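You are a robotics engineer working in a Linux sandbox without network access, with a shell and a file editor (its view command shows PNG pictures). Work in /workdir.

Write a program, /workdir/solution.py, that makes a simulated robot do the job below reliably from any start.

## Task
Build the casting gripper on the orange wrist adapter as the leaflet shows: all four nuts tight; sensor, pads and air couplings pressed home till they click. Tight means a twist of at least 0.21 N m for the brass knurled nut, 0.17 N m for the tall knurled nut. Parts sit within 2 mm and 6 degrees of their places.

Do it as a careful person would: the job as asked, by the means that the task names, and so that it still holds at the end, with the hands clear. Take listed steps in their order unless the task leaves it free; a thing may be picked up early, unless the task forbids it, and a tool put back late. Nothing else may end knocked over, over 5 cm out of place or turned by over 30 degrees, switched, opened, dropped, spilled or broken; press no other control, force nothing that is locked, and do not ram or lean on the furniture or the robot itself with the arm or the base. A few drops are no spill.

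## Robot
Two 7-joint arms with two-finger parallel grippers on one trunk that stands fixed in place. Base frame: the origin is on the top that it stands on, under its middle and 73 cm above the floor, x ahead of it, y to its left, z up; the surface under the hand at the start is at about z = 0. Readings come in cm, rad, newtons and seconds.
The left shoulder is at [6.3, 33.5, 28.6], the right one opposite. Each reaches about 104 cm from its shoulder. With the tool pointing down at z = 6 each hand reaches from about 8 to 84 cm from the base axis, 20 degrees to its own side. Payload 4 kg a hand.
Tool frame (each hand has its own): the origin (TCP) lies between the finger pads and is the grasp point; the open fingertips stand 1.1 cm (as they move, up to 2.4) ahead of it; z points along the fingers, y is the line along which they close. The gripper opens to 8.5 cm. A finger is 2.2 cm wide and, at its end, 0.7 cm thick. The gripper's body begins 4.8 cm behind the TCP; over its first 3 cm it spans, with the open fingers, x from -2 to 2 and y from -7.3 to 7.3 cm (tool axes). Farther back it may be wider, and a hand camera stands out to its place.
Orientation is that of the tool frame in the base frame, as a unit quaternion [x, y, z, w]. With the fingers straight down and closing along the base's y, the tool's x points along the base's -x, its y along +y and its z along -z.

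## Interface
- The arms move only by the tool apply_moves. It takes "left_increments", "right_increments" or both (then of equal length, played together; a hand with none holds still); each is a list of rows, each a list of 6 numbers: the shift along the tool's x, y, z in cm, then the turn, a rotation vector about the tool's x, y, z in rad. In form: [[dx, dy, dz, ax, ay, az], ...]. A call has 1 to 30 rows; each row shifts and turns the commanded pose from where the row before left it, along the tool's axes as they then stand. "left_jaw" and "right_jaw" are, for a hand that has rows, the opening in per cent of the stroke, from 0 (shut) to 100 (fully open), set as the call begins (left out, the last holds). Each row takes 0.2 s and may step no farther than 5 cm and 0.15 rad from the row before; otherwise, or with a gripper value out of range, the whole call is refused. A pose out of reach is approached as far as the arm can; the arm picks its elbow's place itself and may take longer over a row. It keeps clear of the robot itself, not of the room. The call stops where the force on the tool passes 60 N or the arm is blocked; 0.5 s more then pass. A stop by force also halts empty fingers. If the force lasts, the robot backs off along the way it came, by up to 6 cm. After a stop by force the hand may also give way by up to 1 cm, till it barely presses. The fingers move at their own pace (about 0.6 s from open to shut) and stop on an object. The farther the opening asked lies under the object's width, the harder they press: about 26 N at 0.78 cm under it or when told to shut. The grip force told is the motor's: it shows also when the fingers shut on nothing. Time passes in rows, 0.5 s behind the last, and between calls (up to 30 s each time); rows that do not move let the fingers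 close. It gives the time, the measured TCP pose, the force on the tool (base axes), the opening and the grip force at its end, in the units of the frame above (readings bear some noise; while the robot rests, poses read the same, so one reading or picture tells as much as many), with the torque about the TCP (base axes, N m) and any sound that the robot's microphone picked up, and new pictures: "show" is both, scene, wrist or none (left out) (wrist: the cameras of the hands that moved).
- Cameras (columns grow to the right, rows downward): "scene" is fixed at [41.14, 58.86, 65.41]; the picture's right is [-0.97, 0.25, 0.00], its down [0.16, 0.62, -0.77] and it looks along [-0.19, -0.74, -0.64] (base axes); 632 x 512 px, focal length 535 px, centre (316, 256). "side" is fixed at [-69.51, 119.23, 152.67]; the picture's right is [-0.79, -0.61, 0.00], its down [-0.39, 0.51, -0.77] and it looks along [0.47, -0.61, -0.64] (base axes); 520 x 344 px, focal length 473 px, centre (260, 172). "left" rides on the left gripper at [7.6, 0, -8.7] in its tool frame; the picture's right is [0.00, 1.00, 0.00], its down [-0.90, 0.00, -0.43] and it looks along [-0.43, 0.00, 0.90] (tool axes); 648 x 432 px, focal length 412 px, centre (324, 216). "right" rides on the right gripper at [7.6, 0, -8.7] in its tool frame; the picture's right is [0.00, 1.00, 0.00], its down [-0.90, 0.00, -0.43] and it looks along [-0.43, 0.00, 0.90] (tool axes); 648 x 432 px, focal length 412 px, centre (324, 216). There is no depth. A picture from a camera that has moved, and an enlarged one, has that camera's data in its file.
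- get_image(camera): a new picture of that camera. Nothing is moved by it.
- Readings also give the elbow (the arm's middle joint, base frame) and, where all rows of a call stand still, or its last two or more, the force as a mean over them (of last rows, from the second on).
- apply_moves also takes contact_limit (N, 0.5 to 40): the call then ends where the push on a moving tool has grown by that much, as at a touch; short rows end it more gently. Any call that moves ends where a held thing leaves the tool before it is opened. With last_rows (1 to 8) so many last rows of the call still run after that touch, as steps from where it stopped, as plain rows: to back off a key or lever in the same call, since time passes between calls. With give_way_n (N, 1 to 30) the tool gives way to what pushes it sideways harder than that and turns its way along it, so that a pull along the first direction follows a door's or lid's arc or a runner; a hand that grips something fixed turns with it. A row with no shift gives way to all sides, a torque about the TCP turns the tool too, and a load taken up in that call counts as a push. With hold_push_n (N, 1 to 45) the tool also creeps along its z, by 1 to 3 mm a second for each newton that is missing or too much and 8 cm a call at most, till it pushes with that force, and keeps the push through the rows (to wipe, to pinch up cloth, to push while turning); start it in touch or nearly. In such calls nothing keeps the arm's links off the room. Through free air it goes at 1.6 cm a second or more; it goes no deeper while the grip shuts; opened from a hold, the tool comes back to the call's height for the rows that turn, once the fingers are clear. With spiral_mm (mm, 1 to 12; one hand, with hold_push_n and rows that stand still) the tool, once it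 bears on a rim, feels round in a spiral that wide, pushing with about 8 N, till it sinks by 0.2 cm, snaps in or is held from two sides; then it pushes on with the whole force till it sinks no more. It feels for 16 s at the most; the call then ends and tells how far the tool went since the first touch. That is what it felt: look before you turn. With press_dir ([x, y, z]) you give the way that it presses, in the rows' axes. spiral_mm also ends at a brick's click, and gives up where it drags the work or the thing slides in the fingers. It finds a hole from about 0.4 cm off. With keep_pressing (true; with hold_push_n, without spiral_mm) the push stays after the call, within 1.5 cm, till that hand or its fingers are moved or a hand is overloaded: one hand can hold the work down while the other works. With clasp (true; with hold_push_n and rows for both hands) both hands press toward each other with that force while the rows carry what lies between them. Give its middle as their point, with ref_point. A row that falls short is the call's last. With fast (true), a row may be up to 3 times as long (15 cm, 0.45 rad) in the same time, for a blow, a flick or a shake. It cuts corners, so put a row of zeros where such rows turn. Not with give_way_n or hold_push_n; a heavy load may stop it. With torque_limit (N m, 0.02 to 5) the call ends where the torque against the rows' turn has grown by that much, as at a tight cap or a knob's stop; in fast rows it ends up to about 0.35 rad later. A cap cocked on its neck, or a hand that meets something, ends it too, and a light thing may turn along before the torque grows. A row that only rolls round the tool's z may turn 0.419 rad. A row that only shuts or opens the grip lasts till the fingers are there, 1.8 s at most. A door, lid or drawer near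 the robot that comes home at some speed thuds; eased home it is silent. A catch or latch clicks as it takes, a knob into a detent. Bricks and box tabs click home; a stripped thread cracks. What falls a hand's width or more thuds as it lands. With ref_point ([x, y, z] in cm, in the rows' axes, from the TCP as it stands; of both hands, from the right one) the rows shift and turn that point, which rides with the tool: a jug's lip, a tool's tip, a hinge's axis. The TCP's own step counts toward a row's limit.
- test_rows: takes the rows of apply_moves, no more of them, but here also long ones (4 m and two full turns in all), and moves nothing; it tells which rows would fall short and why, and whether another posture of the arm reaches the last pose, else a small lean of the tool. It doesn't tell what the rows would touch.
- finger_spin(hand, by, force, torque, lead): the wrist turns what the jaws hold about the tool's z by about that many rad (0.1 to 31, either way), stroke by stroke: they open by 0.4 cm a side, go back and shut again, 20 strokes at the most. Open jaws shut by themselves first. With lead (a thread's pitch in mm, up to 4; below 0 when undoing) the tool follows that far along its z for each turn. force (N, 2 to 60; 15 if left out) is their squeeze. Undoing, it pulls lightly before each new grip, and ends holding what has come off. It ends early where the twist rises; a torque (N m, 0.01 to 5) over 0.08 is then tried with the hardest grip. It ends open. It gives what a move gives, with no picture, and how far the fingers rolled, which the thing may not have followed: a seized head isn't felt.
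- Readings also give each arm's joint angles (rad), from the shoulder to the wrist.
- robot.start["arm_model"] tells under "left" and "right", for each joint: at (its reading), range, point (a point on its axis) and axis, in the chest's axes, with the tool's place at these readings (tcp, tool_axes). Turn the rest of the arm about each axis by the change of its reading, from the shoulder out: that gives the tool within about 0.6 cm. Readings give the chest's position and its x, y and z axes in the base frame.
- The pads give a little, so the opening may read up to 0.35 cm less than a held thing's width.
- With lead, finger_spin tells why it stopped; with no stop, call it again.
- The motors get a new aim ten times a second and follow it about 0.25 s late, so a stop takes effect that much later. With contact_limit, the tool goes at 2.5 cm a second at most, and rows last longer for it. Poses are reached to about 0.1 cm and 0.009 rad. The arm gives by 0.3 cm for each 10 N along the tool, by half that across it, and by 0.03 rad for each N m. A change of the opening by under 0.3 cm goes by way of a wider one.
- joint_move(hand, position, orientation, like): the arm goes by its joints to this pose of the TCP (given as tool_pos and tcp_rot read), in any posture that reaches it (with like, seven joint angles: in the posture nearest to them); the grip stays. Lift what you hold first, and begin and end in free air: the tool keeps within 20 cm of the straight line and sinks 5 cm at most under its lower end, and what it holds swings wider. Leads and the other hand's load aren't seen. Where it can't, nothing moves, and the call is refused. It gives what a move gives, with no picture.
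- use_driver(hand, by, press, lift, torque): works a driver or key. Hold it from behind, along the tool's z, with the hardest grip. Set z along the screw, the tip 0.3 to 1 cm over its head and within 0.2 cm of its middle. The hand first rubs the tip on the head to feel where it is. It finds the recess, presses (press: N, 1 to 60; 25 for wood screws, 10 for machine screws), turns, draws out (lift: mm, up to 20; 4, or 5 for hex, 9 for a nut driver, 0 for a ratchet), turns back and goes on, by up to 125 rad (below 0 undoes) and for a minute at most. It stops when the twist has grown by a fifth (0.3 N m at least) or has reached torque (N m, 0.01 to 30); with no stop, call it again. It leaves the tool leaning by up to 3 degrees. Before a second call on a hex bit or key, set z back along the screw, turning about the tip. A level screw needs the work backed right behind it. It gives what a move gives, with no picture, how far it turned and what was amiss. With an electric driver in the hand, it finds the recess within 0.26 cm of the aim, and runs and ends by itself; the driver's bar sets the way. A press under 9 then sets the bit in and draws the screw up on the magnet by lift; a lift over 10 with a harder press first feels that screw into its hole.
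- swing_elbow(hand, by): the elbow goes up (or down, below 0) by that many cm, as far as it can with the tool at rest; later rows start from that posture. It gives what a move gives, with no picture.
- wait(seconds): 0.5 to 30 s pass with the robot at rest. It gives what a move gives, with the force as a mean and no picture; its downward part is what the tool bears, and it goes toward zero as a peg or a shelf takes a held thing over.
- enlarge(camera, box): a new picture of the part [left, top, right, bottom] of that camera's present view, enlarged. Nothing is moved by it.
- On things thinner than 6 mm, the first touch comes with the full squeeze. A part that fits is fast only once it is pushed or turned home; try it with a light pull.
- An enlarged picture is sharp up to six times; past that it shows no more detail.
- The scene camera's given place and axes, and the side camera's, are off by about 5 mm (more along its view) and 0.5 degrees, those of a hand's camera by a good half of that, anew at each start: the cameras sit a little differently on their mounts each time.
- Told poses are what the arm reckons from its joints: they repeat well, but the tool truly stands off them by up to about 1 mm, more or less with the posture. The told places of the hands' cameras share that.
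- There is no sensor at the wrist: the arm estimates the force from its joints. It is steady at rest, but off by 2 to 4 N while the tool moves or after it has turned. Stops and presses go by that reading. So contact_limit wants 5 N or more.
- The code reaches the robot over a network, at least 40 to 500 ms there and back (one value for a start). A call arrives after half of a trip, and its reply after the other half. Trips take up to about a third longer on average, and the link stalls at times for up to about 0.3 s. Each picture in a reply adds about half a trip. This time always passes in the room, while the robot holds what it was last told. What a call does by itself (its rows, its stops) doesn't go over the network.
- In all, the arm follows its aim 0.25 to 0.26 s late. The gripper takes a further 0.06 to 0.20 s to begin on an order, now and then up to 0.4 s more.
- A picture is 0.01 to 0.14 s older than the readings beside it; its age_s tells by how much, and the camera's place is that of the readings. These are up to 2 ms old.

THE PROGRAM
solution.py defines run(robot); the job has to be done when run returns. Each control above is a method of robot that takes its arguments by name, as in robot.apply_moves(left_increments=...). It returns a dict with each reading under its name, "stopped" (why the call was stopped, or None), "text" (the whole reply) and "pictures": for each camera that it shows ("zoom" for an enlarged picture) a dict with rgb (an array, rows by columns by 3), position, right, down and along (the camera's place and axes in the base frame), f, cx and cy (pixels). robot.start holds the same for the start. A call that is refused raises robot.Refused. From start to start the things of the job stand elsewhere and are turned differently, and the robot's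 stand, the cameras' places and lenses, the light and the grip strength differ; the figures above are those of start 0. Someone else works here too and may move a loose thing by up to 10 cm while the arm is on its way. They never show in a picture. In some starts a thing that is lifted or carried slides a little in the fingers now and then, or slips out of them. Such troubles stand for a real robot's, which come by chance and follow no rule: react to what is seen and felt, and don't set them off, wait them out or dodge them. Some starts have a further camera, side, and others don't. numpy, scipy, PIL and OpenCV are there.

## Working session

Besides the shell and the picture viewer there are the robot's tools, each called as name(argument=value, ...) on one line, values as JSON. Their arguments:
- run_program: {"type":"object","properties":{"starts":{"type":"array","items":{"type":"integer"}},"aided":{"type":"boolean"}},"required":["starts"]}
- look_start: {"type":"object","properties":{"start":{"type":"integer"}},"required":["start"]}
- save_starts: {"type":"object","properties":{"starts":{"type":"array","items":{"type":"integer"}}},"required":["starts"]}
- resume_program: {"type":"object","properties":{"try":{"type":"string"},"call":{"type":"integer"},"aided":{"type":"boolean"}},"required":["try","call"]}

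Start 0 reads:
t: 0.0
left_tool_pos: [45.71, 5.02, 37.68]
left_tcp_rot: [-0.001, 1.0, 0.0, 0.0]
left_ft_force: [0.0, 0.0, 0.0]
left_torque: [0.0, 0.0, 0.0]
left_grip_width: 8.52
left_grip_force: 0.1
left_joint angles: [0.527, 0.428, -0.147, 1.094, 0.061, 1.623, 2.482]
left_elbow: [21.3, 24.69, 66.91]
right_tool_pos: [47.3, -39.31, 31.03]
right_tcp_rot: [-0.001, 1.0, 0.0, 0.002]
right_ft_force: [0.0, 0.0, 0.0]
right_torque: [0.0, 0.0, 0.0]
right_grip_width: 8.52
right_grip_force: 0.0
right_joint angles: [0.66, 0.433, 1.22, 1.564, -0.41, 1.431, -2.553]
right_elbow: [21.0, -22.6, 66.5]
chest position: [0.01, -0.01, 28.58]
chest axes: [[1.0, 0.0004, 0.0], [-0.0004, 1.0, 0.0], [0.0, 0.0, 1.0]]
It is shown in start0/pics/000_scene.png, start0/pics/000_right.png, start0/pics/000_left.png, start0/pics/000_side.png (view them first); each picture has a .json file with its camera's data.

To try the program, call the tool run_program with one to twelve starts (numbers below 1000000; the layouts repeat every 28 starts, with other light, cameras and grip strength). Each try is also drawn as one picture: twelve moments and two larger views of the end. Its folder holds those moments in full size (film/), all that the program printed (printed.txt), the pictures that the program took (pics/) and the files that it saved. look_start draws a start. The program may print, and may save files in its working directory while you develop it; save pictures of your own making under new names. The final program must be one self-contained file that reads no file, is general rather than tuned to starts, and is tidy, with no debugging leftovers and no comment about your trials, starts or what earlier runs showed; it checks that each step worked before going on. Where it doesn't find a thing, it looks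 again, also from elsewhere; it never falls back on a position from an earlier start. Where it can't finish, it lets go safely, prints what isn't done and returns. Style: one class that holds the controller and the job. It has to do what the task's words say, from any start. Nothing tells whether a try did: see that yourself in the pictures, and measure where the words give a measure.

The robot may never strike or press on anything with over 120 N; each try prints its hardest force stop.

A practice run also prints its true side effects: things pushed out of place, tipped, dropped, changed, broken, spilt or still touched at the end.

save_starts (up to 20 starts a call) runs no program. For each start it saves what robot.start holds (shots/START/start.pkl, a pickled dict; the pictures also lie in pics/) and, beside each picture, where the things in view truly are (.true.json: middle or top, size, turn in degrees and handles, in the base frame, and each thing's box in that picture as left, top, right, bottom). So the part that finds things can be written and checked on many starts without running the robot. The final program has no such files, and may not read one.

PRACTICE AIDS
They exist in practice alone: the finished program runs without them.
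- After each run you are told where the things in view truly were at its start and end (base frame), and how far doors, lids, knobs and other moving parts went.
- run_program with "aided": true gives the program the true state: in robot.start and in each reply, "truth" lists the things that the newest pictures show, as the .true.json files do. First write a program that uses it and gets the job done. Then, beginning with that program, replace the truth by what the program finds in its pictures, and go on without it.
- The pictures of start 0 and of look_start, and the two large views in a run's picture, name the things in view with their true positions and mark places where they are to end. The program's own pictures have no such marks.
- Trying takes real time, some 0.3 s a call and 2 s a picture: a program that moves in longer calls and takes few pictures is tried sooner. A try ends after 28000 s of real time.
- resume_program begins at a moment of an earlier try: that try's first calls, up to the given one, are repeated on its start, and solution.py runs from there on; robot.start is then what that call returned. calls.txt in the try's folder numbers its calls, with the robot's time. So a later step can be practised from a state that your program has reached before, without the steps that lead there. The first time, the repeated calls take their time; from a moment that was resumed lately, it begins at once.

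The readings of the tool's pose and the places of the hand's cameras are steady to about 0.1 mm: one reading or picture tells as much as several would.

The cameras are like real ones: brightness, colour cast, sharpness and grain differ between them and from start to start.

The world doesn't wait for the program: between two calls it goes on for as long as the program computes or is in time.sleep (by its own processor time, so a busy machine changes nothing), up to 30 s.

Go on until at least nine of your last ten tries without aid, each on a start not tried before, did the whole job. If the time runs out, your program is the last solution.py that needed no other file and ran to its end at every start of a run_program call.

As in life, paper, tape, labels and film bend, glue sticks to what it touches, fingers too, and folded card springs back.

```bash
cd /workdir; ls -laR . | head -100; nproc; free -g; python3 -c "import sys, numpy, scipy, cv2, PIL; print(sys.version, numpy.__version__, scipy.__version__, cv2.__version__, PIL.__version__)"
```

```text
.:
total 16
drwxr-xr-x  4 agent agent 4096 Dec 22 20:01 .
drwxr-xr-x 22 root  root  4096 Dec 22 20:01 ..
drwxr-xr-x  2 agent agent 4096 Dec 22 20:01 pics
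drwxr-xr-x  3 agent agent 4096 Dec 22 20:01 start0

./pics:
total 8
drwxr-xr-x 2 agent agent 4096 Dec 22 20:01 .
drwxr-xr-x 4 agent agent 4096 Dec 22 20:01 ..

./start0:
total 12
drwxr-xr-x 3 agent agent 4096 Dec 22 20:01 .
drwxr-xr-x 4 agent agent 4096 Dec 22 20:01 ..
drwxr-xr-x 2 agent agent 4096 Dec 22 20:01 pics

./start0/pics:
total 1448
drwxr-xr-x 2 agent agent   4096 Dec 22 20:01 .
drwxr-xr-x 3 agent agent   4096 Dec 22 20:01 ..
-rw-r--r-- 1 agent agent    191 Jan  1  1970 000_left.json
-rw-r--r-- 1 agent agent 364048 Jan  1  1970 000_left.png
-rw-r--r-- 1 agent agent    193 Jan  1  1970 000_right.json
-rw-r--r-- 1 agent agent 303814 Jan  1  1970 000_right.png
-rw-r--r-- 1 agent agent    194 Jan  1  1970 000_scene.json
-rw-r--r-- 1 agent agent 533539 Jan  1  1970 000_scene.png
-rw-r--r-- 1 agent agent    198 Jan  1  1970 000_side.json
-rw-r--r-- 1 agent agent 249358 Jan  1  1970 000_side.png
2
               total        used        free      shared  buff/cache   available
Mem:               3           0           3           0           0           3
Swap:              0           0           0
3.13.15 (main, Aug  5 2026, 12:25:43) [GCC 15.3.0] 2.3.5 1.16.1 4.12.0 12.3.0
```

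View /workdir/start0/pics/000_scene.png

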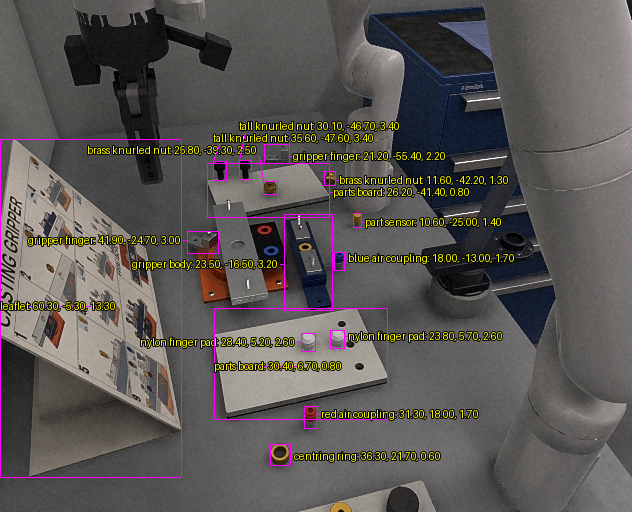

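View /workdir/start0/pics/000_right.png

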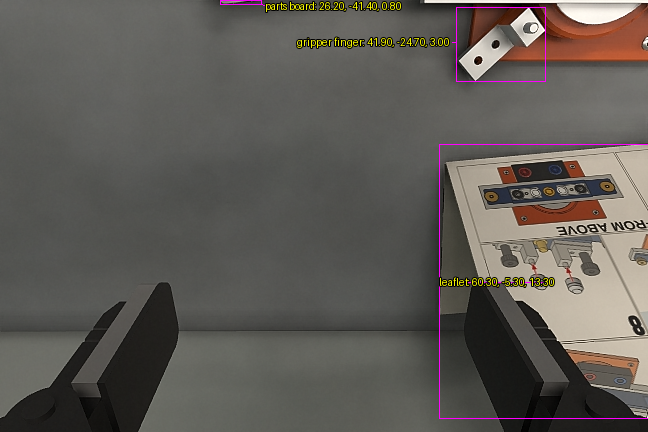

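View /workdir/start0/pics/000_left.png

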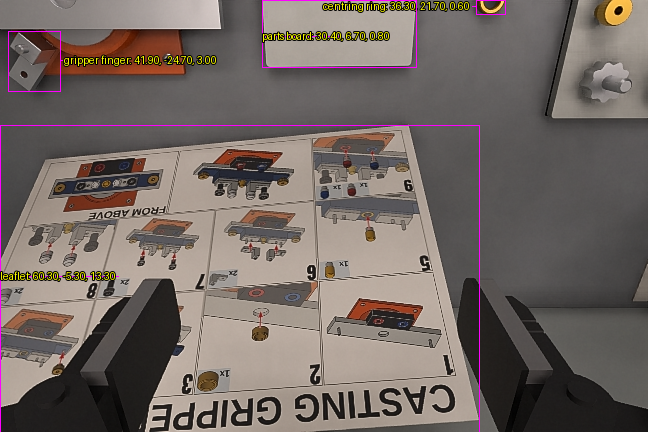

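View /workdir/start0/pics/000_side.png

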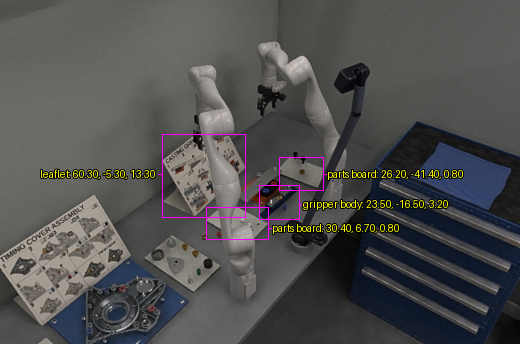

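save_starts(starts=[0,1,2,3,4,5,6,7,8,9,10,11,12,13,14,15,16,17,18,19])

```text
shots/0: start.pkl, pics/000_scene.true.json, pics/000_right.true.json, pics/000_left.true.json, pics/000_side.true.json
shots/1: start.pkl, pics/000_scene.true.json, pics/000_right.true.json, pics/000_left.true.json, pics/000_side.true.json
shots/2: start.pkl, pics/000_scene.true.json, pics/000_right.true.json, pics/000_left.true.json, pics/000_side.true.json
shots/3: start.pkl, pics/000_scene.true.json, pics/000_right.true.json, pics/000_left.true.json, pics/000_side.true.json
shots/4: start.pkl, pics/000_scene.true.json, pics/000_right.true.json, pics/000_left.true.json, pics/000_side.true.json
shots/5: start.pkl, pics/000_scene.true.json, pics/000_right.true.json, pics/000_left.true.json, pics/000_side.true.json
shots/6: start.pkl, pics/000_scene.true.json, pics/000_right.true.json, pics/000_left.true.json, pics/000_side.true.json
shots/7: start.pkl, pics/000_scene.true.json, pics/000_right.true.json, pics/000_left.true.json, pics/000_side.true.json
shots/8: start.pkl, pics/000_scene.true.json, pics/000_right.true.json, pics/000_left.true.json, pics/000_side.true.json
shots/9: start.pkl, pics/000_scene.true.json, pics/000_right.true.json, pics/000_left.true.json, pics/000_side.true.json
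shots/10: start.pkl, pics/000_scene.true.json, pics/000_right.true.json, pics/000_left.true.json, pics/000_side.true.json
shots/11: start.pkl, pics/000_scene.true.json, pics/000_right.true.json, pics/000_left.true.json, pics/000_side.true.json
shots/12: start.pkl, pics/000_scene.true.json, pics/000_right.true.json, pics/000_left.true.json, pics/000_side.true.json
shots/13: start.pkl, pics/000_scene.true.json, pics/000_right.true.json, pics/000_left.true.json, pics/000_side.true.json
shots/14: start.pkl, pics/000_scene.true.json, pics/000_right.true.json, pics/000_left.true.json, pics/000_side.true.json
shots/15: start.pkl, pics/000_scene.true.json, pics/000_right.true.json, pics/000_left.true.json, pics/000_side.true.json
shots/16: start.pkl, pics/000_scene.true.json, pics/000_right.true.json, pics/000_left.true.json, pics/000_side.true.json
shots/17: start.pkl, pics/000_scene.true.json, pics/000_right.true.json, pics/000_left.true.json, pics/000_side.true.json
shots/18: start.pkl, pics/000_scene.true.json, pics/000_right.true.json, pics/000_left.true.json, pics/000_side.true.json
shots/19: start.pkl, pics/000_scene.true.json, pics/000_right.true.json, pics/000_left.true.json, pics/000_side.true.json
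```

```bash
cd /workdir; cat start0/pics/*.json; ls -R shots | head -50
```

```text
{"position": [37.98, 4.97, 46.3], "right": [-0.0022, 1.0, -0.0007], "down": [0.9027, 0.0022, 0.4304], "along": [0.4304, 0.0004, -0.9027], "f": 412.0, "cx": 324.0, "cy": 216.0, "age_s": 0.042}{"position": [39.63, -39.21, 39.73], "right": [-0.0018, 1.0, -0.001], "down": [0.9017, 0.002, 0.4322], "along": [0.4322, -0.0001, -0.9017], "f": 412.0, "cx": 324.0, "cy": 216.0, "age_s": 0.032}{"position": [41.14, 58.86, 65.41], "right": [-0.9682, 0.2504, 0.0], "down": [0.1601, 0.619, -0.7689], "along": [-0.1925, -0.7444, -0.6394], "f": 535.2, "cx": 316.0, "cy": 256.0, "age_s": 0.034}{"position": [-69.51, 119.23, 152.67], "right": [-0.7944, -0.6073, 0.0], "down": [-0.3861, 0.505, -0.7719], "along": [0.4688, -0.6132, -0.6357], "f": 472.6, "cx": 260.0, "cy": 172.0, "age_s": 0.023}shots:
0
1
10
11
12
13
14
15
16
17
18
19
2
3
4
5
6
7
8
9

shots/0:
pics
start.pkl

shots/0/pics:
000_left.json
000_left.png
000_left.true.json
000_right.json
000_right.png
000_right.true.json
000_scene.json
000_scene.png
000_scene.true.json
000_side.json
000_side.png
000_side.true.json

shots/1:
pics
start.pkl

shots/1/pics:
000_left.json
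000_left.png
000_left.true.json
000_right.json
000_right.png
```

save_starts(starts=[20,21,22,23,24,25,26,27,28,29,30,31,32,33,34,35,36,37,38,39])

```text
shots/20: start.pkl, pics/000_scene.true.json, pics/000_right.true.json, pics/000_left.true.json, pics/000_side.true.json
shots/21: start.pkl, pics/000_scene.true.json, pics/000_right.true.json, pics/000_left.true.json, pics/000_side.true.json
shots/22: start.pkl, pics/000_scene.true.json, pics/000_right.true.json, pics/000_left.true.json, pics/000_side.true.json
shots/23: start.pkl, pics/000_scene.true.json, pics/000_right.true.json, pics/000_left.true.json, pics/000_side.true.json
shots/24: start.pkl, pics/000_scene.true.json, pics/000_right.true.json, pics/000_left.true.json, pics/000_side.true.json
shots/25: start.pkl, pics/000_scene.true.json, pics/000_right.true.json, pics/000_left.true.json, pics/000_side.true.json
shots/26: start.pkl, pics/000_scene.true.json, pics/000_right.true.json, pics/000_left.true.json, pics/000_side.true.json
shots/27: start.pkl, pics/000_scene.true.json, pics/000_right.true.json, pics/000_left.true.json, pics/000_side.true.json
shots/28: start.pkl, pics/000_scene.true.json, pics/000_right.true.json, pics/000_left.true.json, pics/000_side.true.json
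shots/29: start.pkl, pics/000_scene.true.json, pics/000_right.true.json, pics/000_left.true.json, pics/000_side.true.json
shots/30: start.pkl, pics/000_scene.true.json, pics/000_right.true.json, pics/000_left.true.json, pics/000_side.true.json
shots/31: start.pkl, pics/000_scene.true.json, pics/000_right.true.json, pics/000_left.true.json, pics/000_side.true.json
shots/32: start.pkl, pics/000_scene.true.json, pics/000_right.true.json, pics/000_left.true.json, pics/000_side.true.json
shots/33: start.pkl, pics/000_scene.true.json, pics/000_right.true.json, pics/000_left.true.json, pics/000_side.true.json
shots/34: start.pkl, pics/000_scene.true.json, pics/000_right.true.json, pics/000_left.true.json, pics/000_side.true.json
shots/35: start.pkl, pics/000_scene.true.json, pics/000_right.true.json, pics/000_left.true.json, pics/000_side.true.json
shots/36: start.pkl, pics/000_scene.true.json, pics/000_right.true.json, pics/000_left.true.json, pics/000_side.true.json
shots/37: start.pkl, pics/000_scene.true.json, pics/000_right.true.json, pics/000_left.true.json, pics/000_side.true.json
shots/38: start.pkl, pics/000_scene.true.json, pics/000_right.true.json, pics/000_left.true.json, pics/000_side.true.json
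shots/39: start.pkl, pics/000_scene.true.json, pics/000_right.true.json, pics/000_left.true.json, pics/000_side.true.json
```

```bash
cd /workdir; cat shots/0/pics/000_scene.true.json; echo; python3 -c "
import pickle
d=pickle.load(open('shots/0/start.pkl','rb'))
for k,v in d.items():
    if k=='pictures':
        for c,p in v.items(): print(c,{a:(b if a!='rgb' else b.shape) for a,b in p.items()})
    else: print(k,repr(v))
"
```

```text
{"time_s": 0.0, "things": [{"name": "centring ring", "centre": [36.3, 21.7, 0.6], "size": [2.5, 2.5, 1.2], "yaw": -144.0, "tilt": 0, "foot_top_z": [0.0, 1.3], "box": [270, 444, 290, 465]}, {"name": "gripper body", "centre": [23.5, -16.5, 3.2], "size": [26.0, 4.4, 6.4], "yaw": -92.0, "tilt": 0, "foot_top_z": [0.0, 6.4], "box": [284, 214, 332, 310]}, {"name": "gripper finger", "centre": [21.2, -55.4, 2.2], "size": [5.8, 2.4, 4.4], "yaw": -14.0, "tilt": 0, "foot_top_z": [0.0, 4.4], "box": [264, 144, 289, 163]}, {"name": "gripper finger", "centre": [41.9, -24.7, 3.0], "size": [5.8, 2.4, 4.4], "yaw": -44.0, "tilt": 0, "foot_top_z": [0.8, 5.2], "box": [187, 231, 218, 253]}, {"name": "part sensor", "centre": [10.6, -25.0, 1.4], "size": [1.5, 1.5, 2.8], "yaw": 65.0, "tilt": 0, "foot_top_z": [0.0, 2.8], "box": [353, 213, 361, 227]}, {"name": "blue air coupling", "centre": [18.0, -13.0, 1.7], "size": [1.8, 1.8, 3.4], "yaw": -71.0, "tilt": 0, "foot_top_z": [0.0, 3.4], "box": [334, 252, 344, 270]}, {"name": "red air coupling", "centre": [31.3, 18.0, 1.7], "size": [1.8, 1.8, 3.4], "yaw": -124.0, "tilt": 0, "foot_top_z": [0.0, 3.4], "box": [304, 406, 317, 428]}, {"name": "brass knurled nut", "centre": [25.8, -39.3, 2.5], "size": [2.8, 2.8, 2.0], "yaw": -38.0, "tilt": 0, "foot_top_z": [1.5, 3.5], "box": [263, 181, 277, 194]}, {"name": "brass knurled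 nut", "centre": [11.6, -42.2, 1.3], "size": [2.8, 2.8, 2.0], "yaw": -86.0, "tilt": 90, "foot_top_z": [-0.5, 3.1], "box": [324, 171, 335, 185]}, {"name": "tall knurled nut", "centre": [35.6, -47.6, 3.4], "size": [2.5, 2.5, 3.8], "yaw": -14.0, "tilt": 0, "foot_top_z": [1.5, 5.3], "box": [213, 161, 226, 180]}, {"name": "tall knurled nut", "centre": [30.1, -46.7, 3.4], "size": [2.5, 2.5, 3.8], "yaw": -158.0, "tilt": 0, "foot_top_z": [1.5, 5.3], "box": [239, 160, 251, 179]}, {"name": "nylon finger pad", "centre": [28.4, 5.2, 2.6], "size": [2.2, 2.2, 2.1], "yaw": 135.0, "tilt": 0, "foot_top_z": [1.5, 3.6], "box": [301, 333, 315, 351]}, {"name": "nylon finger pad", "centre": [23.8, 5.7, 2.6], "size": [2.2, 2.2, 2.1], "yaw": 160.0, "tilt": 0, "foot_top_z": [1.5, 3.6], "box": [330, 330, 344, 348]}, {"name": "leaflet", "centre": [60.3, -5.3, 13.3], "size": [42.0, 19.3, 26.5], "yaw": -85.0, "tilt": 0, "foot_top_z": [0.0, 26.5], "box": [0, 139, 181, 477]}, {"name": "parts board", "centre": [26.2, -41.4, 0.8], "size": [15.0, 24.0, 1.5], "yaw": -84.0, "tilt": 0, "foot_top_z": [0.0, 1.5], "box": [207, 163, 329, 217]}, {"name": "parts board", "centre": [30.4, 6.7, 0.8], "size": [15.0, 24.0, 1.5], "yaw": -90.0, "tilt": 0, "foot_top_z": [0.0, 1.5], "box": [214, 308, 387, 419]}]}
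stopped None
text 't: 0.0\nleft_tool_pos: [45.71, 5.02, 37.68]\nleft_tcp_rot: [-0.001, 1.0, 0.0, 0.0]\nleft_ft_force: [0.0, 0.0, 0.0]\nleft_torque: [0.0, 0.0, 0.0]\nleft_grip_width: 8.52\nleft_grip_force: 0.1\nleft_joint angles: [0.527, 0.428, -0.147, 1.094, 0.061, 1.623, 2.482]\nleft_elbow: [21.3, 24.69, 66.91]\nright_tool_pos: [47.3, -39.31, 31.03]\nright_tcp_rot: [-0.001, 1.0, 0.0, 0.002]\nright_ft_force: [0.0, 0.0, 0.0]\nright_torque: [0.0, 0.0, 0.0]\nright_grip_width: 8.52\nright_grip_force: 0.0\nright_joint angles: [0.66, 0.433, 1.22, 1.564, -0.41, 1.431, -2.553]\nright_elbow: [21.0, -22.6, 66.5]\nchest position: [0.01, -0.01, 28.58]\nchest axes: [[1.0, 0.0004, 0.0], [-0.0004, 1.0, 0.0], [0.0, 0.0, 1.0]]'
t 0.0
left_tool_pos [45.71, 5.02, 37.68]
left_tcp_rot [-0.001, 1.0, 0.0, 0.0]
left_ft_force [0.0, 0.0, 0.0]
left_torque [0.0, 0.0, 0.0]
left_grip_width 8.52
left_grip_force 0.1
left_joint angles [0.527, 0.428, -0.147, 1.094, 0.061, 1.623, 2.482]
left_elbow [21.3, 24.69, 66.91]
right_tool_pos [47.3, -39.31, 31.03]
right_tcp_rot [-0.001, 1.0, 0.0, 0.002]
right_ft_force [0.0, 0.0, 0.0]
right_torque [0.0, 0.0, 0.0]
right_grip_width 8.52
right_grip_force 0.0
right_joint angles [0.66, 0.433, 1.22, 1.564, -0.41, 1.431, -2.553]
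right_elbow [21.0, -22.6, 66.5]
chest position [0.01, -0.01, 28.58]
chest axes [[1.0, 0.0004, 0.0], [-0.0004, 1.0, 0.0], [0.0, 0.0, 1.0]]
scene {'position': array([41.14, 58.86, 65.41]), 'right': array([-0.9682,  0.2504,  0.    ]), 'down': array([ 0.1601,  0.619 , -0.7689]), 'along': array([-0.1925, -0.7444, -0.6394]), 'f': 535.2, 'cx': 316.0, 'cy': 256.0, 'age_s': 0.034, 'rgb': (512, 632, 3)}
right {'position': array([ 39.63, -39.21,  39.73]), 'right': array([-0.0018,  1.    , -0.001 ]), 'down': array([0.9017, 0.002 , 0.4322]), 'along': array([ 4.322e-01, -1.000e-04, -9.017e-01]), 'f': 412.0, 'cx': 324.0, 'cy': 216.0, 'age_s': 0.032, 'rgb': (432, 648, 3)}
left {'position': array([37.98,  4.97, 46.3 ]), 'right': array([-2.2e-03,  1.0e+00, -7.0e-04]), 'down': array([0.9027, 0.0022, 0.4304]), 'along': array([ 4.304e-01,  4.000e-04, -9.027e-01]), 'f': 412.0, 'cx': 324.0, 'cy': 216.0, 'age_s': 0.042, 'rgb': (432, 648, 3)}
side {'position': array([-69.51, 119.23, 152.67]), 'right': array([-0.7944, -0.6073,  0.    ]), 'down': array([-0.3861,  0.505 , -0.7719]), 'along': array([ 0.4688, -0.6132, -0.6357]), 'f': 472.6, 'cx': 260.0, 'cy': 172.0, 'age_s': 0.023, 'rgb': (344, 520, 3)}
arm_model {'left': {'at': [0.52779, 0.42761, -0.14626, 1.09397, 0.06091, 1.62368, 2.48256], 'range': [[-3.05433, 3.05433], [-2.19911, 2.19911], [-3.05433, 3.05433], [0.03491, 2.53073], [-3.05433, 3.05433], [-2.04204, 2.04204], [-3.05433, 3.05433]], 'point': [[6.0, 33.0, -12.83], [6.27, 33.46, 0.0], [14.13, 29.62, 19.15], [21.27, 24.73, 38.33], [37.35, 11.5, 39.48], [45.71, 5.02, 40.04], [45.71, 5.0, 23.3]], 'axis': [[0.0, 0.0, -1.0], [0.5036, 0.8639, 0.0], [0.3582, -0.2088, 0.91], [0.6129, 0.7879, -0.0605], [0.7902, -0.6106, 0.0532], [0.6114, 0.7913, 0.0003], [0.0005, 0.0, -1.0]], 'slides': [False, False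, False, False, False, False, False], 'tcp': [45.72, 5.0, 9.09], 'tool_axes': [[-1.0, -0.0011, -0.0005], [-0.0011, 1.0, 0.0], [0.0005, 0.0, -1.0]]}, 'right': {'at': [0.65991, 0.43267, 1.21999, 1.56347, -0.40998, 1.43047, -2.55342], 'range': [[-3.05433, 3.05433], [-2.19911, 2.19911], [-3.05433, 3.05433], [0.03491, 2.53073], [-3.05433, 3.05433], [-2.04204, 2.04204], [-3.05433, 3.05433]], 'point': [[6.0, -33.0, -12.83], [6.33, -33.42, 0.0], [13.69, -28.52, 19.1], [20.95, -22.61, 37.95], [38.43, -33.54, 34.84], [47.18, -39.34, 33.38], [47.23, -39.33, 16.64]], 'axis': [[0.0, 0.0, 1.0], [-0.613, 0.7901, 0.0], [-0.3312, -0.257, -0.9079], [0.4629, 0.7942, -0.3937], [-0.8246, 0.5488, 0.1374], [0.5542, 0.8324, 0.0012], [-0.0027, 0.0003, 1.0]], 'slides': [False, False, False, False, False, False, False], 'tcp': [47.27, -39.33, 2.43], 'tool_axes': [[-1.0, -0.0008, -0.0027], [-0.0008, 1.0, -0.0003], [0.0027, -0.0003, -1.0]]}}
```

```bash
cd /workdir; cat > tools_truth.py <<'E'
import json,glob,sys
def things(s):
    out={}
    for f in sorted(glob.glob(f'shots/{s}/pics/*.true.json')):
        for t in json.load(open(f))['things']:
            out[(t['name'],tuple(t['centre']))]=t
    return sorted(out.values(),key=lambda t:t['name'])
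if __name__=='__main__':
    for s in map(int,sys.argv[1:]):
        print('== start',s, [f.split('_')[-1] for f in glob.glob(f'shots/{s}/pics/*.png')])
        for t in things(s):
            print('  %-20s'%t['name'],t['centre'],'yaw',t['yaw'],'tilt',t['tilt'],t['foot_top_z'], {k:v for k,v in t.items() if k not in('name','centre','yaw','tilt','foot_top_z','box','size')} or '')
E
python3 tools_truth.py 1 2 3 4 28
```

```text
== start 1 ['scene.png', 'left.png', 'right.png', 'side.png']
  blue air coupling    [47.5, -20.0, 1.7] yaw 77.0 tilt 0 [0.0, 3.4] 
  brass knurled nut    [35.2, -63.3, 1.0] yaw -168.0 tilt 0 [0.0, 2.0] 
  brass knurled nut    [26.5, -65.9, 1.0] yaw -3.0 tilt 0 [0.0, 2.0] 
  centring ring        [23.2, 2.0, 2.1] yaw -171.0 tilt 0 [1.5, 2.8] 
  gripper body         [22.8, -28.0, 3.2] yaw -90.0 tilt 0 [0.0, 6.4] 
  gripper finger       [50.3, -56.9, 2.2] yaw 89.0 tilt 0 [0.0, 4.4] 
  gripper finger       [19.9, -58.4, 3.2] yaw -18.0 tilt 24 [0.0, 6.4] 
  leaflet              [62.0, -22.2, 13.3] yaw -93.0 tilt 0 [0.0, 26.5] 
  nylon finger pad     [15.4, -5.6, 1.1] yaw -167.0 tilt 0 [0.0, 2.1] 
  nylon finger pad     [50.9, -3.9, 1.1] yaw -95.0 tilt 90 [-0.4, 2.6] 
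  part sensor          [14.7, -18.5, 1.4] yaw -78.0 tilt 0 [0.0, 2.8] 
  parts board          [33.8, -53.5, 0.8] yaw -90.0 tilt 0 [0.0, 1.5] 
  parts board          [32.4, -1.9, 0.8] yaw -106.0 tilt 0 [0.0, 1.5] 
  red air coupling     [34.5, 6.0, 2.1] yaw 151.0 tilt 5 [0.4, 3.9] 
  tall knurled nut     [27.7, -39.5, 1.0] yaw -35.0 tilt 80 [-0.9, 3.0] 
  tall knurled nut     [37.1, -43.8, 1.9] yaw 15.0 tilt 0 [0.0, 3.8] 
== start 2 ['scene.png', 'left.png', 'right.png', 'side.png']
  blue air coupling    [44.4, -32.9, 1.7] yaw -52.0 tilt 0 [0.0, 3.4] 
  brass knurled nut    [19.0, -53.8, 1.0] yaw 91.0 tilt 0 [0.0, 2.0] 
  brass knurled nut    [42.4, -61.1, 1.0] yaw 82.0 tilt 0 [0.0, 2.0] 
  centring ring        [43.4, -26.9, 2.1] yaw 123.0 tilt 0 [1.5, 2.8] 
  gripper body         [11.5, -43.8, 3.2] yaw 178.0 tilt 0 [0.0, 6.4] 
  gripper finger       [38.4, -80.4, 3.1] yaw -15.0 tilt 22 [0.0, 6.1] 
  gripper finger       [26.8, -57.4, 2.5] yaw -40.0 tilt 22 [0.0, 5.0] 
  nylon finger pad     [26.0, -25.1, 2.6] yaw 56.0 tilt 0 [1.5, 3.6] 
  nylon finger pad     [35.7, -32.2, 1.1] yaw -9.0 tilt 0 [0.0, 2.1] 
  part sensor          [18.8, -28.3, 1.4] yaw -129.0 tilt 0 [0.0, 2.8] 
  parts board          [34.3, -19.5, 0.8] yaw -94.0 tilt 0 [0.0, 1.5] 
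  pump liner           [43.8, 12.0, 2.4] yaw 90.0 tilt 0 [1.5, 3.3] 
  pump rotor           [43.8, 4.0, 3.7] yaw 90.0 tilt 0 [1.5, 5.9] 
  red air coupling     [17.9, -60.8, 1.7] yaw 20.0 tilt 0 [0.0, 3.4] 
  tall knurled nut     [12.9, -55.2, 1.9] yaw -117.0 tilt 0 [0.0, 3.8] 
  tall knurled nut     [28.5, -72.9, 3.4] yaw -147.0 tilt 0 [1.5, 5.3] 
== start 3 ['scene.png', 'left.png', 'right.png', 'side.png']
  blue air coupling    [54.5, 1.8, 1.7] yaw -137.0 tilt 0 [0.0, 3.4] 
  brass knurled nut    [36.7, -55.3, 1.0] yaw -19.0 tilt 0 [0.0, 2.0] 
  brass knurled nut    [44.0, -31.2, 1.0] yaw -52.0 tilt 0 [0.0, 2.0] 
  centring ring        [29.4, -2.9, 0.6] yaw -70.0 tilt 0 [0.0, 1.3] 
  gripper body         [18.8, -21.1, 3.2] yaw 88.0 tilt 0 [0.0, 6.4] 
  gripper finger       [26.5, -21.5, 2.7] yaw -61.0 tilt 12 [0.0, 5.3] 
  gripper finger       [25.7, -40.8, 3.7] yaw 58.0 tilt 0 [1.5, 5.9] 
  leaflet              [58.6, -26.7, 13.3] yaw -89.0 tilt 0 [0.0, 26.5] 
  nylon finger pad     [29.7, -8.3, 1.1] yaw -57.0 tilt 0 [0.0, 2.1] 
  nylon finger pad     [31.8, 17.0, 2.6] yaw 136.0 tilt 0 [1.5, 3.6] 
  part sensor          [23.3, -1.7, 1.4] yaw 152.0 tilt 0 [0.0, 2.8] 
  parts board          [33.8, -43.5, 0.8] yaw -90.0 tilt 0 [0.0, 1.5] 
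  parts board          [32.2, 11.6, 0.8] yaw -100.0 tilt 0 [0.0, 1.5] 
  red air coupling     [11.2, -12.9, 1.7] yaw -133.0 tilt 0 [0.0, 3.4] 
  tall knurled nut     [40.2, -23.0, 2.7] yaw 119.0 tilt 0 [0.8, 4.6] 
  tall knurled nut     [14.6, -42.8, 1.9] yaw 78.0 tilt 0 [0.0, 3.8] 
== start 4 ['scene.png', 'left.png', 'right.png', 'side.png']
  blue air coupling    [6.7, 20.8, 1.7] yaw -169.0 tilt 0 [0.0, 3.4] 
  brass knurled nut    [7.9, 10.0, 1.0] yaw -15.0 tilt 0 [0.0, 2.0] 
  brass knurled nut    [21.4, -12.4, 2.5] yaw 60.0 tilt 0 [1.5, 3.5] 
  centring ring        [20.9, 23.9, 0.6] yaw 65.0 tilt 180 [0.0, 1.3] 
  gripper body         [17.8, 7.0, 3.2] yaw -90.0 tilt 0 [0.0, 6.4] 
  gripper finger       [22.9, -31.8, 2.2] yaw -90.0 tilt 0 [0.0, 4.4] 
  gripper finger       [42.7, -1.1, 1.2] yaw 63.0 tilt 90 [0.0, 2.4] 
  knurled pump nut     [32.3, 57.5, 2.8] yaw 90.0 tilt 0 [1.5, 4.1] 
  leaflet              [53.6, 3.0, 13.3] yaw -90.0 tilt 0 [0.0, 26.5] 
  nylon finger pad     [13.6, 24.1, 1.1] yaw -62.0 tilt 0 [0.0, 2.1] 
  nylon finger pad     [12.5, 8.6, 1.1] yaw -13.0 tilt 0 [0.0, 2.1] 
  part sensor          [30.5, 23.2, 1.4] yaw 64.0 tilt 0 [0.0, 2.8] 
  pump rotor           [38.8, 59.0, 3.7] yaw 90.0 tilt 0 [1.5, 5.9] 
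  red air coupling     [43.9, 45.7, 1.7] yaw -130.0 tilt 0 [0.0, 3.4] 
  tall knurled nut     [12.0, -18.6, 1.9] yaw -48.0 tilt 0 [0.0, 3.8] 
  tall knurled nut     [39.6, -7.1, 1.9] yaw -64.0 tilt 0 [0.0, 3.8] 
== start 28 ['scene.png', 'left.png', 'right.png', 'side.png']
  blue air coupling    [18.0, -13.0, 1.7] yaw -71.0 tilt 0 [0.0, 3.4] 
  brass knurled nut    [25.8, -39.3, 2.5] yaw -38.0 tilt 0 [1.5, 3.5] 
  brass knurled nut    [11.6, -42.2, 1.3] yaw -86.0 tilt 90 [-0.5, 3.1] 
  centring ring        [36.3, 21.7, 0.6] yaw -144.0 tilt 0 [0.0, 1.3] 
  gripper body         [23.5, -16.5, 3.2] yaw -92.0 tilt 0 [0.0, 6.4] 
  gripper finger       [21.2, -55.4, 2.2] yaw -14.0 tilt 0 [0.0, 4.4] 
  gripper finger       [41.9, -24.7, 3.0] yaw -44.0 tilt 0 [0.8, 5.2] 
  leaflet              [60.3, -5.3, 13.3] yaw -85.0 tilt 0 [0.0, 26.5] 
  nylon finger pad     [28.4, 5.2, 2.6] yaw 135.0 tilt 0 [1.5, 3.6] 
  nylon finger pad     [23.8, 5.7, 2.6] yaw 160.0 tilt 0 [1.5, 3.6] 
  part sensor          [10.6, -25.0, 1.4] yaw 65.0 tilt 0 [0.0, 2.8] 
  parts board          [26.2, -41.4, 0.8] yaw -84.0 tilt 0 [0.0, 1.5] 
  parts board          [30.4, 6.7, 0.8] yaw -90.0 tilt 0 [0.0, 1.5] 
  red air coupling     [31.3, 18.0, 1.7] yaw -124.0 tilt 0 [0.0, 3.4] 
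  tall knurled nut     [35.6, -47.6, 3.4] yaw -14.0 tilt 0 [1.5, 5.3] 
  tall knurled nut     [30.1, -46.7, 3.4] yaw -158.0 tilt 0 [1.5, 5.3] 
```

```bash
cd /workdir; python3 -c "
from PIL import Image
import numpy as np
for k,rng in enumerate([range(0,12),range(12,24)]):
    W=Image.new('RGB',(632*4*3//4,512*3*3//4))
    for i,s in enumerate(rng):
        im=Image.open(f'shots/{s}/pics/000_scene.png').resize((474,384))
        W.paste(im,((i%4)*474,(i//4)*384))
    W.save(f'pics/sheet{k}.png')
"
```

```text
(no output)
```

View /workdir/pics/sheet0.png

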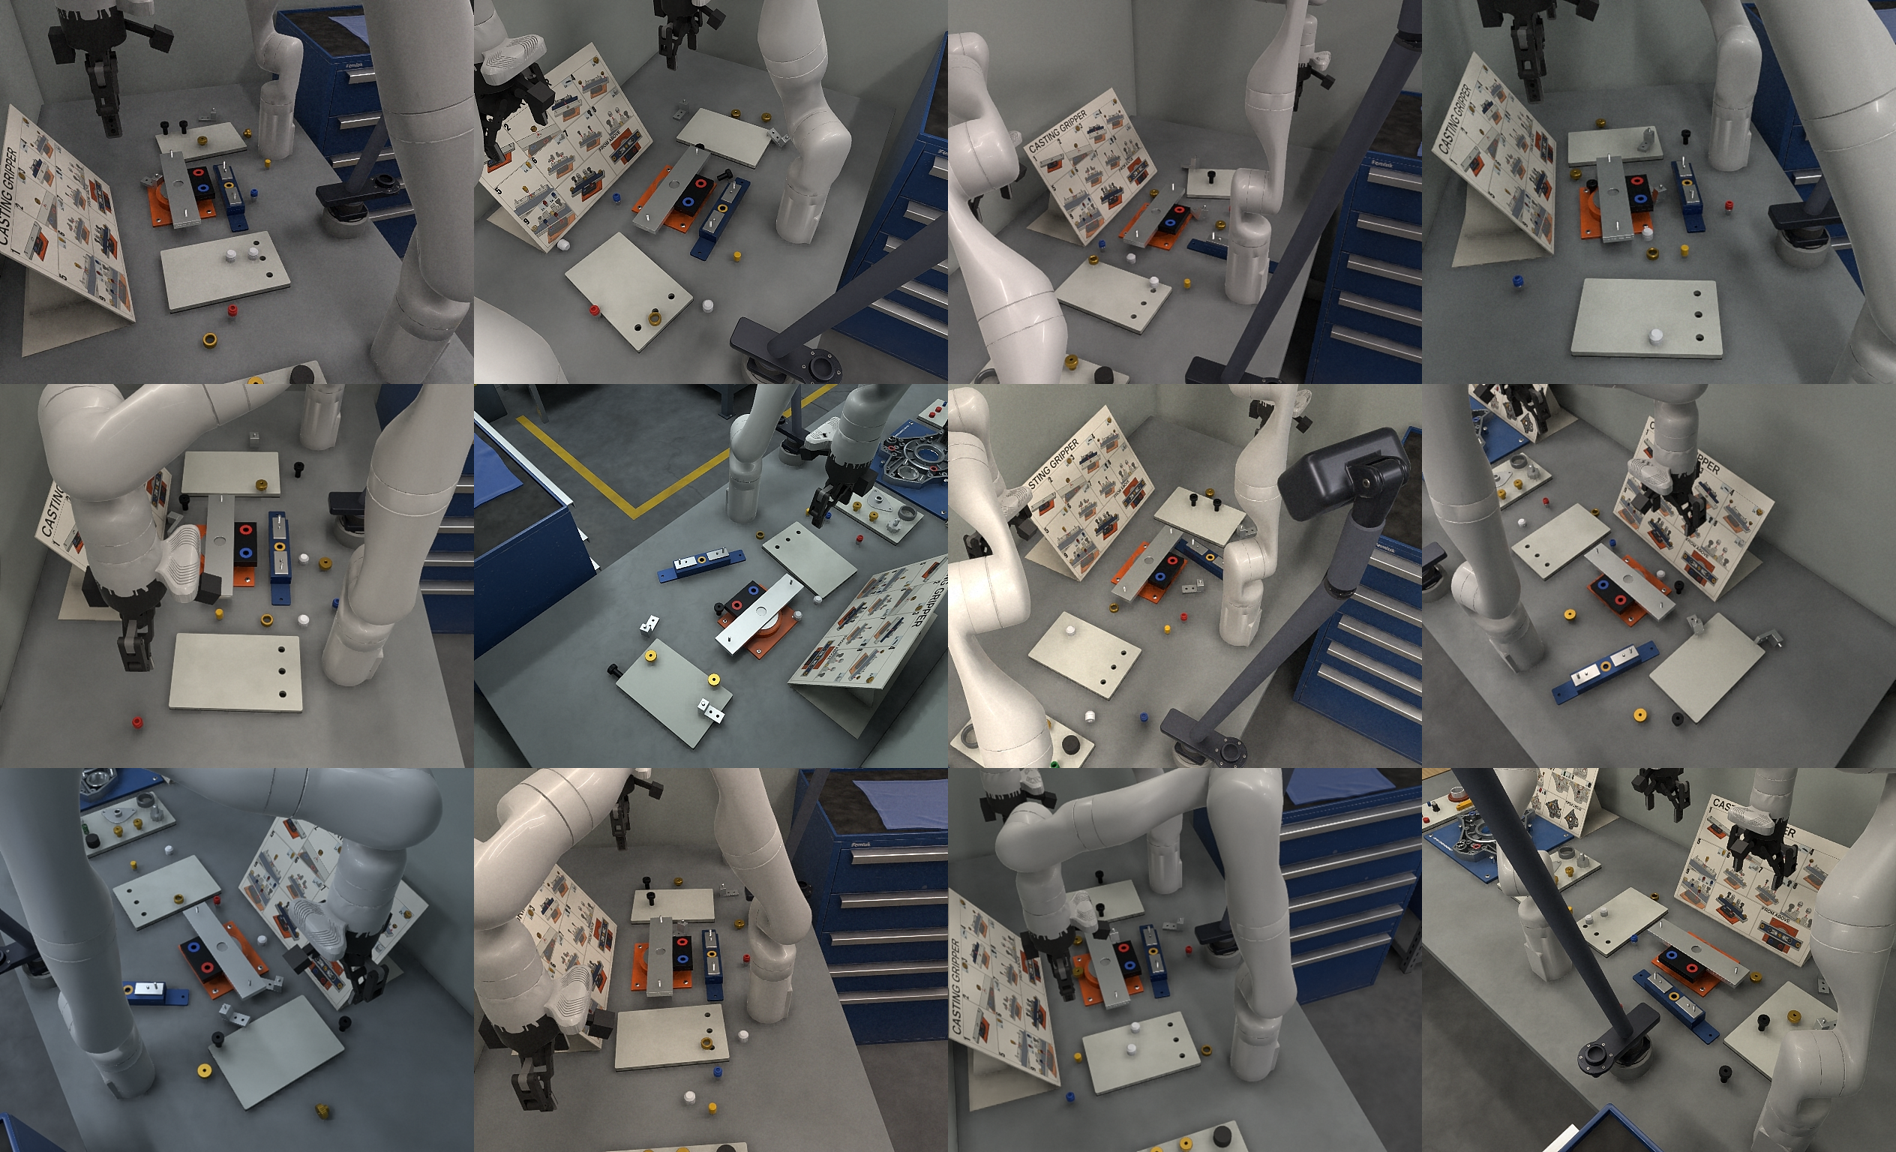

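```bash
cd /workdir; python3 - <<'E'
from tools_truth import things
ab={'blue air coupling':'Bl','red air coupling':'Rd','brass knurled nut':'Br','tall knurled nut':'Ta','centring ring':'Ri','gripper body':'Bo','gripper finger':'Fi','nylon finger pad':'Pa','part sensor':'Se','leaflet':'Le','parts board':'PB'}
for s in range(28):
    T=things(s)
    print(s, ' '.join(f"{ab[t['name']]}({t['centre'][0]:.0f},{t['centre'][1]:.0f}"+(f",y{t['yaw']:.0f}" if ab[t['name']] in('Bo','Le','PB') else '')+(f",z{t['foot_top_z'][0]}" if t['foot_top_z'][0]>0.05 else '')+(f",T{t['tilt']}" if t['tilt'] else '')+")" for t in T if t['name'] in ab), '| n=',sum(t['name'] in ab and ab[t['name']] not in('Le','PB') for t in T), sorted(set(t['name'] for t in T if t['name'] not in ab)))
E
```

```text
0 Bl(18,-13) Br(26,-39,z1.5) Br(12,-42,T90) Ri(36,22) Bo(24,-16,y-92) Fi(21,-55) Fi(42,-25,z0.8) Le(60,-5,y-85) Pa(28,5,z1.5) Pa(24,6,z1.5) Se(11,-25) PB(26,-41,y-84) PB(30,7,y-90) Rd(31,18) Ta(36,-48,z1.5) Ta(30,-47,z1.5) | n= 13 []
1 Bl(48,-20) Br(35,-63) Br(26,-66) Ri(23,2,z1.5) Bo(23,-28,y-90) Fi(50,-57) Fi(20,-58,T24) Le(62,-22,y-93) Pa(15,-6) Pa(51,-4,T90) Se(15,-18) PB(34,-54,y-90) PB(32,-2,y-106) Rd(34,6,z0.4,T5) Ta(28,-40,T80) Ta(37,-44) | n= 13 []
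2 Bl(44,-33) Br(19,-54) Br(42,-61) Ri(43,-27,z1.5) Bo(12,-44,y178) Fi(38,-80,T22) Fi(27,-57,T22) Pa(26,-25,z1.5) Pa(36,-32) Se(19,-28) PB(34,-20,y-94) Rd(18,-61) Ta(13,-55) Ta(28,-73,z1.5) | n= 13 ['pump liner', 'pump rotor']
3 Bl(54,2) Br(37,-55) Br(44,-31) Ri(29,-3) Bo(19,-21,y88) Fi(26,-22,T12) Fi(26,-41,z1.5) Le(59,-27,y-89) Pa(30,-8) Pa(32,17,z1.5) Se(23,-2) PB(34,-44,y-90) PB(32,12,y-100) Rd(11,-13) Ta(40,-23,z0.8) Ta(15,-43) | n= 13 []
4 Bl(7,21) Br(8,10) Br(21,-12,z1.5) Ri(21,24,T180) Bo(18,7,y-90) Fi(23,-32) Fi(43,-1,T90) Le(54,3,y-90) Pa(14,24) Pa(12,9) Se(30,23) Rd(44,46) Ta(12,-19) Ta(40,-7) | n= 13 ['knurled pump nut', 'pump rotor']
5 Bl(27,-16) Br(40,-79,z1.5) Br(25,-86,z1.5) Ri(17,-36) Bo(12,-57,y64) Fi(44,-84,z1.5) Fi(17,-80) Le(60,-44,y-86) Pa(42,-51,z0.8) Pa(43,-42) Se(22,-19) Rd(39,-17) Ta(21,-94,T87) Ta(27,-64) | n= 13 ['knurled pump nut', 'pump rotor']
6 Bl(14,-0) Br(36,-74) Br(19,-73) Ri(37,-23) Bo(22,-49,y-11) Fi(19,-65) Fi(22,-39) Pa(42,-10,z1.5) Pa(25,5,T90) Se(21,-23) PB(34,-64,y-90) PB(36,-8,y-89) Rd(19,-28) Ta(30,-68,z1.5) Ta(38,-66,z1.5) | n= 13 ['knurled pump nut']
7 Bl(42,-25) Br(20,-34) Br(15,-64) Ri(47,-11) Bo(16,-51,y163) Fi(40,-57,T19) Fi(48,-74,T90) Le(59,-36,y-94) Pa(30,1) Pa(45,-41) Se(10,-8) PB(34,-12,y-90) PB(34,-67,y-92) Rd(39,1) Ta(44,-48) Ta(19,-70) | n= 13 []
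8 Bl(18,15,T87) Br(34,-59,T90) Br(19,-40) Ri(35,2,z1.5) Bo(13,-16,y148) Fi(41,-30) Fi(30,-33,T17) Le(60,-22,y-90) Pa(41,20) Pa(46,-19) Se(30,20) PB(34,-44,y-90) PB(34,8,y-90) Rd(43,-3) Ta(49,-47) Ta(24,-37,z1.5) | n= 13 []
9 Bl(19,51) Br(26,-20) Br(9,3) Ri(21,44,z1.5) Bo(18,17,y-90) Fi(10,-13) Fi(26,6,T9) Pa(12,41) Pa(25,55) Se(20,58) Rd(9,18) Ta(34,-8,z1.5) Ta(36,-18) | n= 13 ['knurled pump nut', 'pump liner', 'pump rotor']
10 Bl(46,30) Br(38,-4,z0.8) Br(36,-16) Ri(14,27) Bo(18,-4,y-96) Fi(9,-14) Fi(26,-12,T14) Le(57,4,y-92) Pa(28,17,z1.5) Pa(31,22,z1.5) Se(43,20) PB(29,22,y-90) Rd(9,-3) Ta(28,-24,z1.5) Ta(24,-40) | n= 13 ['knurled pump nut']
11 Bl(25,23) Br(31,-21,z1.5) Br(36,-8) Ri(43,32) Bo(17,2,y84) Fi(34,-28,z1.5) Fi(46,-20) Le(57,7,y-90) Pa(27,37,z1.5) Pa(22,37,z1.5) Se(21,45) PB(29,32,y-90) PB(28,-21,y-94) Rd(7,10) Ta(10,-18) Ta(24,-17,z1.5) | n= 13 []
12 Bl(40,-15) Br(15,-54) Br(48,-57) Ri(26,10) Bo(23,-28,y-90) Fi(31,-35,z0.8) Fi(24,-65) Le(59,-25,y-88) Pa(32,-8,z1.5) Pa(18,-20) Se(17,0) PB(33,-53,y-85) PB(35,-3,y-90) Rd(14,7) Ta(16,-58) Ta(36,-60,z1.5) | n= 13 []
13 Bl(28,-15) Br(29,-39) Br(15,-50) Ri(22,4,T90) Bo(10,-20,y12) Fi(43,-48,T17) Fi(48,-60,T18) Le(63,-30,y-90) Pa(19,-6) Pa(16,-1) Se(37,9) PB(34,-57,y-96) PB(35,-3,y-94) Rd(44,10) Ta(25,-31) Ta(13,-42) | n= 13 []
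14 Bl(9,3) Br(18,-42,T90) Br(37,-52,z1.5) Ri(13,-5) Bo(21,-22,y-87) Fi(44,-11,T90) Fi(33,-45,z1.5) Le(59,-16,y-90) Pa(41,18,T90) Pa(47,14) Se(13,18) PB(34,-47,y-81) PB(35,5,y-94) Rd(11,-19) Ta(14,-29) Ta(14,-41) | n= 13 []
15 Bl(26,-36) Br(16,-60) Br(45,-72,z1.5) Ri(28,-14) Bo(23,-54,y-85) Fi(42,-65) Fi(18,-71) Le(59,-55,y-90) Pa(15,-21,T86) Pa(31,-41,T180) Se(54,-29) Rd(14,-28) Ta(16,-88,T80) Ta(46,-56) | n= 13 ['knurled pump nut', 'pump rotor']
16 Bl(39,-32) Br(36,-76,z1.5) Br(19,-60,T180) Ri(43,-14) Bo(7,-48,y156) Fi(35,-83) Fi(20,-86) Pa(27,-9) Pa(20,-36) Se(31,-33) Rd(13,-20) Ta(39,-49) Ta(41,-64) | n= 13 ['knurled pump nut', 'pump rotor']
17 Bl(46,9) Br(45,-42) Br(22,-54,z1.5) Ri(16,-12) Bo(24,-28,y-89) Fi(14,-56,z1.5) Le(62,-22,y-92) Pa(30,-9,z1.5) Pa(16,-26) Se(47,-17) PB(25,-54,y-69) PB(33,-2,y-87) Rd(48,2) Ta(39,-55) Ta(42,-26,z0.8) | n= 12 ['knurled pump nut']
18 Bl(7,-46) Br(32,-72,z1.5) Br(20,-62) Ri(36,-33) Bo(11,-62,y-88) Fi(38,-37) Fi(25,-61) Pa(23,-8) Pa(19,-54) Se(39,-45) Rd(42,-12) Ta(30,-86) Ta(46,-71,T180) | n= 13 ['knurled pump nut', 'pump liner', 'pump rotor']
19 Bl(20,-34) Br(44,-58) Br(19,-70,T90) Ri(40,-11) Bo(10,-52,y-127) Fi(32,-86) Fi(28,-62) Pa(20,-23) Pa(40,-34) Se(45,-36) PB(34,-74,y-90) Rd(9,-26) Ta(47,-75,T80) Ta(8,-79,T80) | n= 13 ['knurled pump nut', 'pump rotor']
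20 Bl(20,-53) Br(43,-56,z0.8) Br(25,-55) Ri(37,-25,z1.5) Bo(12,-67,y-13) Fi(37,-98,T90) Fi(46,-66) Pa(22,-20) Pa(43,-46) Se(37,-42) Rd(17,-34,z0.5,T1) Ta(13,-54) Ta(14,-82) | n= 13 ['knurled pump nut', 'pump liner', 'pump rotor']
21 Bl(40,-3) Br(42,-53,T53) Br(14,-39) Ri(37,13,z1.5) Bo(10,-15,y149) Fi(37,-45,z1.5) Fi(47,-45) Le(59,-19,y-92) Pa(20,6) Pa(18,18) Se(15,-3) PB(35,9,y-90) PB(32,-45,y-89) Rd(30,-4) Ta(44,-36) Ta(26,-28) | n= 13 []
22 Bl(42,-10) Br(48,-72) Br(40,-80,z1.5) Ri(40,-16,z1.5) Bo(20,-48,y89) Fi(13,-53) Fi(29,-69,T26) Pa(35,-13,T90) Pa(26,-31) Se(53,-17) Rd(37,-33) Ta(27,-84,z1.5) Ta(28,-57) | n= 13 ['knurled pump nut', 'pump rotor']
23 Bl(53,-28) Br(25,-89) Br(25,-77,z1.5) Ri(42,-25,z1.5) Bo(23,-52,y-89) Fi(19,-70) Fi(30,-72,z1.5) Pa(18,-40) Pa(17,-54) Se(30,-19,z0.5,T1) Rd(41,-39) Ta(46,-69,T80) Ta(48,-81) | n= 13 ['knurled pump nut', 'pump rotor']
24 Bl(6,25) Br(11,-3) Br(45,-33) Ri(14,28) Bo(18,-3,y-88) Fi(10,-17) Fi(19,-42) Le(54,0,y-96) Pa(40,12) Pa(26,7) Se(11,-7) PB(29,22,y-90) PB(28,-28,y-93) Rd(26,36) Ta(26,-10,z0.8) Ta(35,-20) | n= 13 []
25 Bl(48,30) Br(13,-15) Br(40,-2) Ri(35,41,z1.5) Bo(15,7,y-95) Fi(34,-9,z1.5) Fi(44,-24,T74) Le(55,-2,y-93) Pa(23,43,T128) Pa(36,0,z0.8) Se(8,23) PB(29,-16,y-88) PB(27,33,y-80) Rd(38,19) Ta(23,-4) Ta(39,-15,z1.5) | n= 13 []
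26 Bl(34,43) Br(44,-23) Br(35,-27) Ri(14,22) Bo(17,6,y-88) Fi(36,1,z0.8) Fi(25,-30) Le(58,11,y-90) Pa(32,32,z1.5) Pa(40,38,z1.5) Se(32,21) PB(29,-18,y-90) PB(29,32,y-90) Rd(11,8) Ta(13,-18) Ta(40,-14,z1.5) | n= 13 []
27 Bl(27,9) Br(12,-55,T53) Br(18,-46) Ri(34,-13,z1.5) Bo(26,-35,y85,T3) Fi(28,-72) Fi(41,-43) Pa(22,-17) Pa(41,3) Se(41,-16) PB(30,-58,y-89) Rd(46,-33) Ta(36,-66) Ta(42,-37,z0.8) | n= 13 ['knurled pump nut', 'pump rotor']
```

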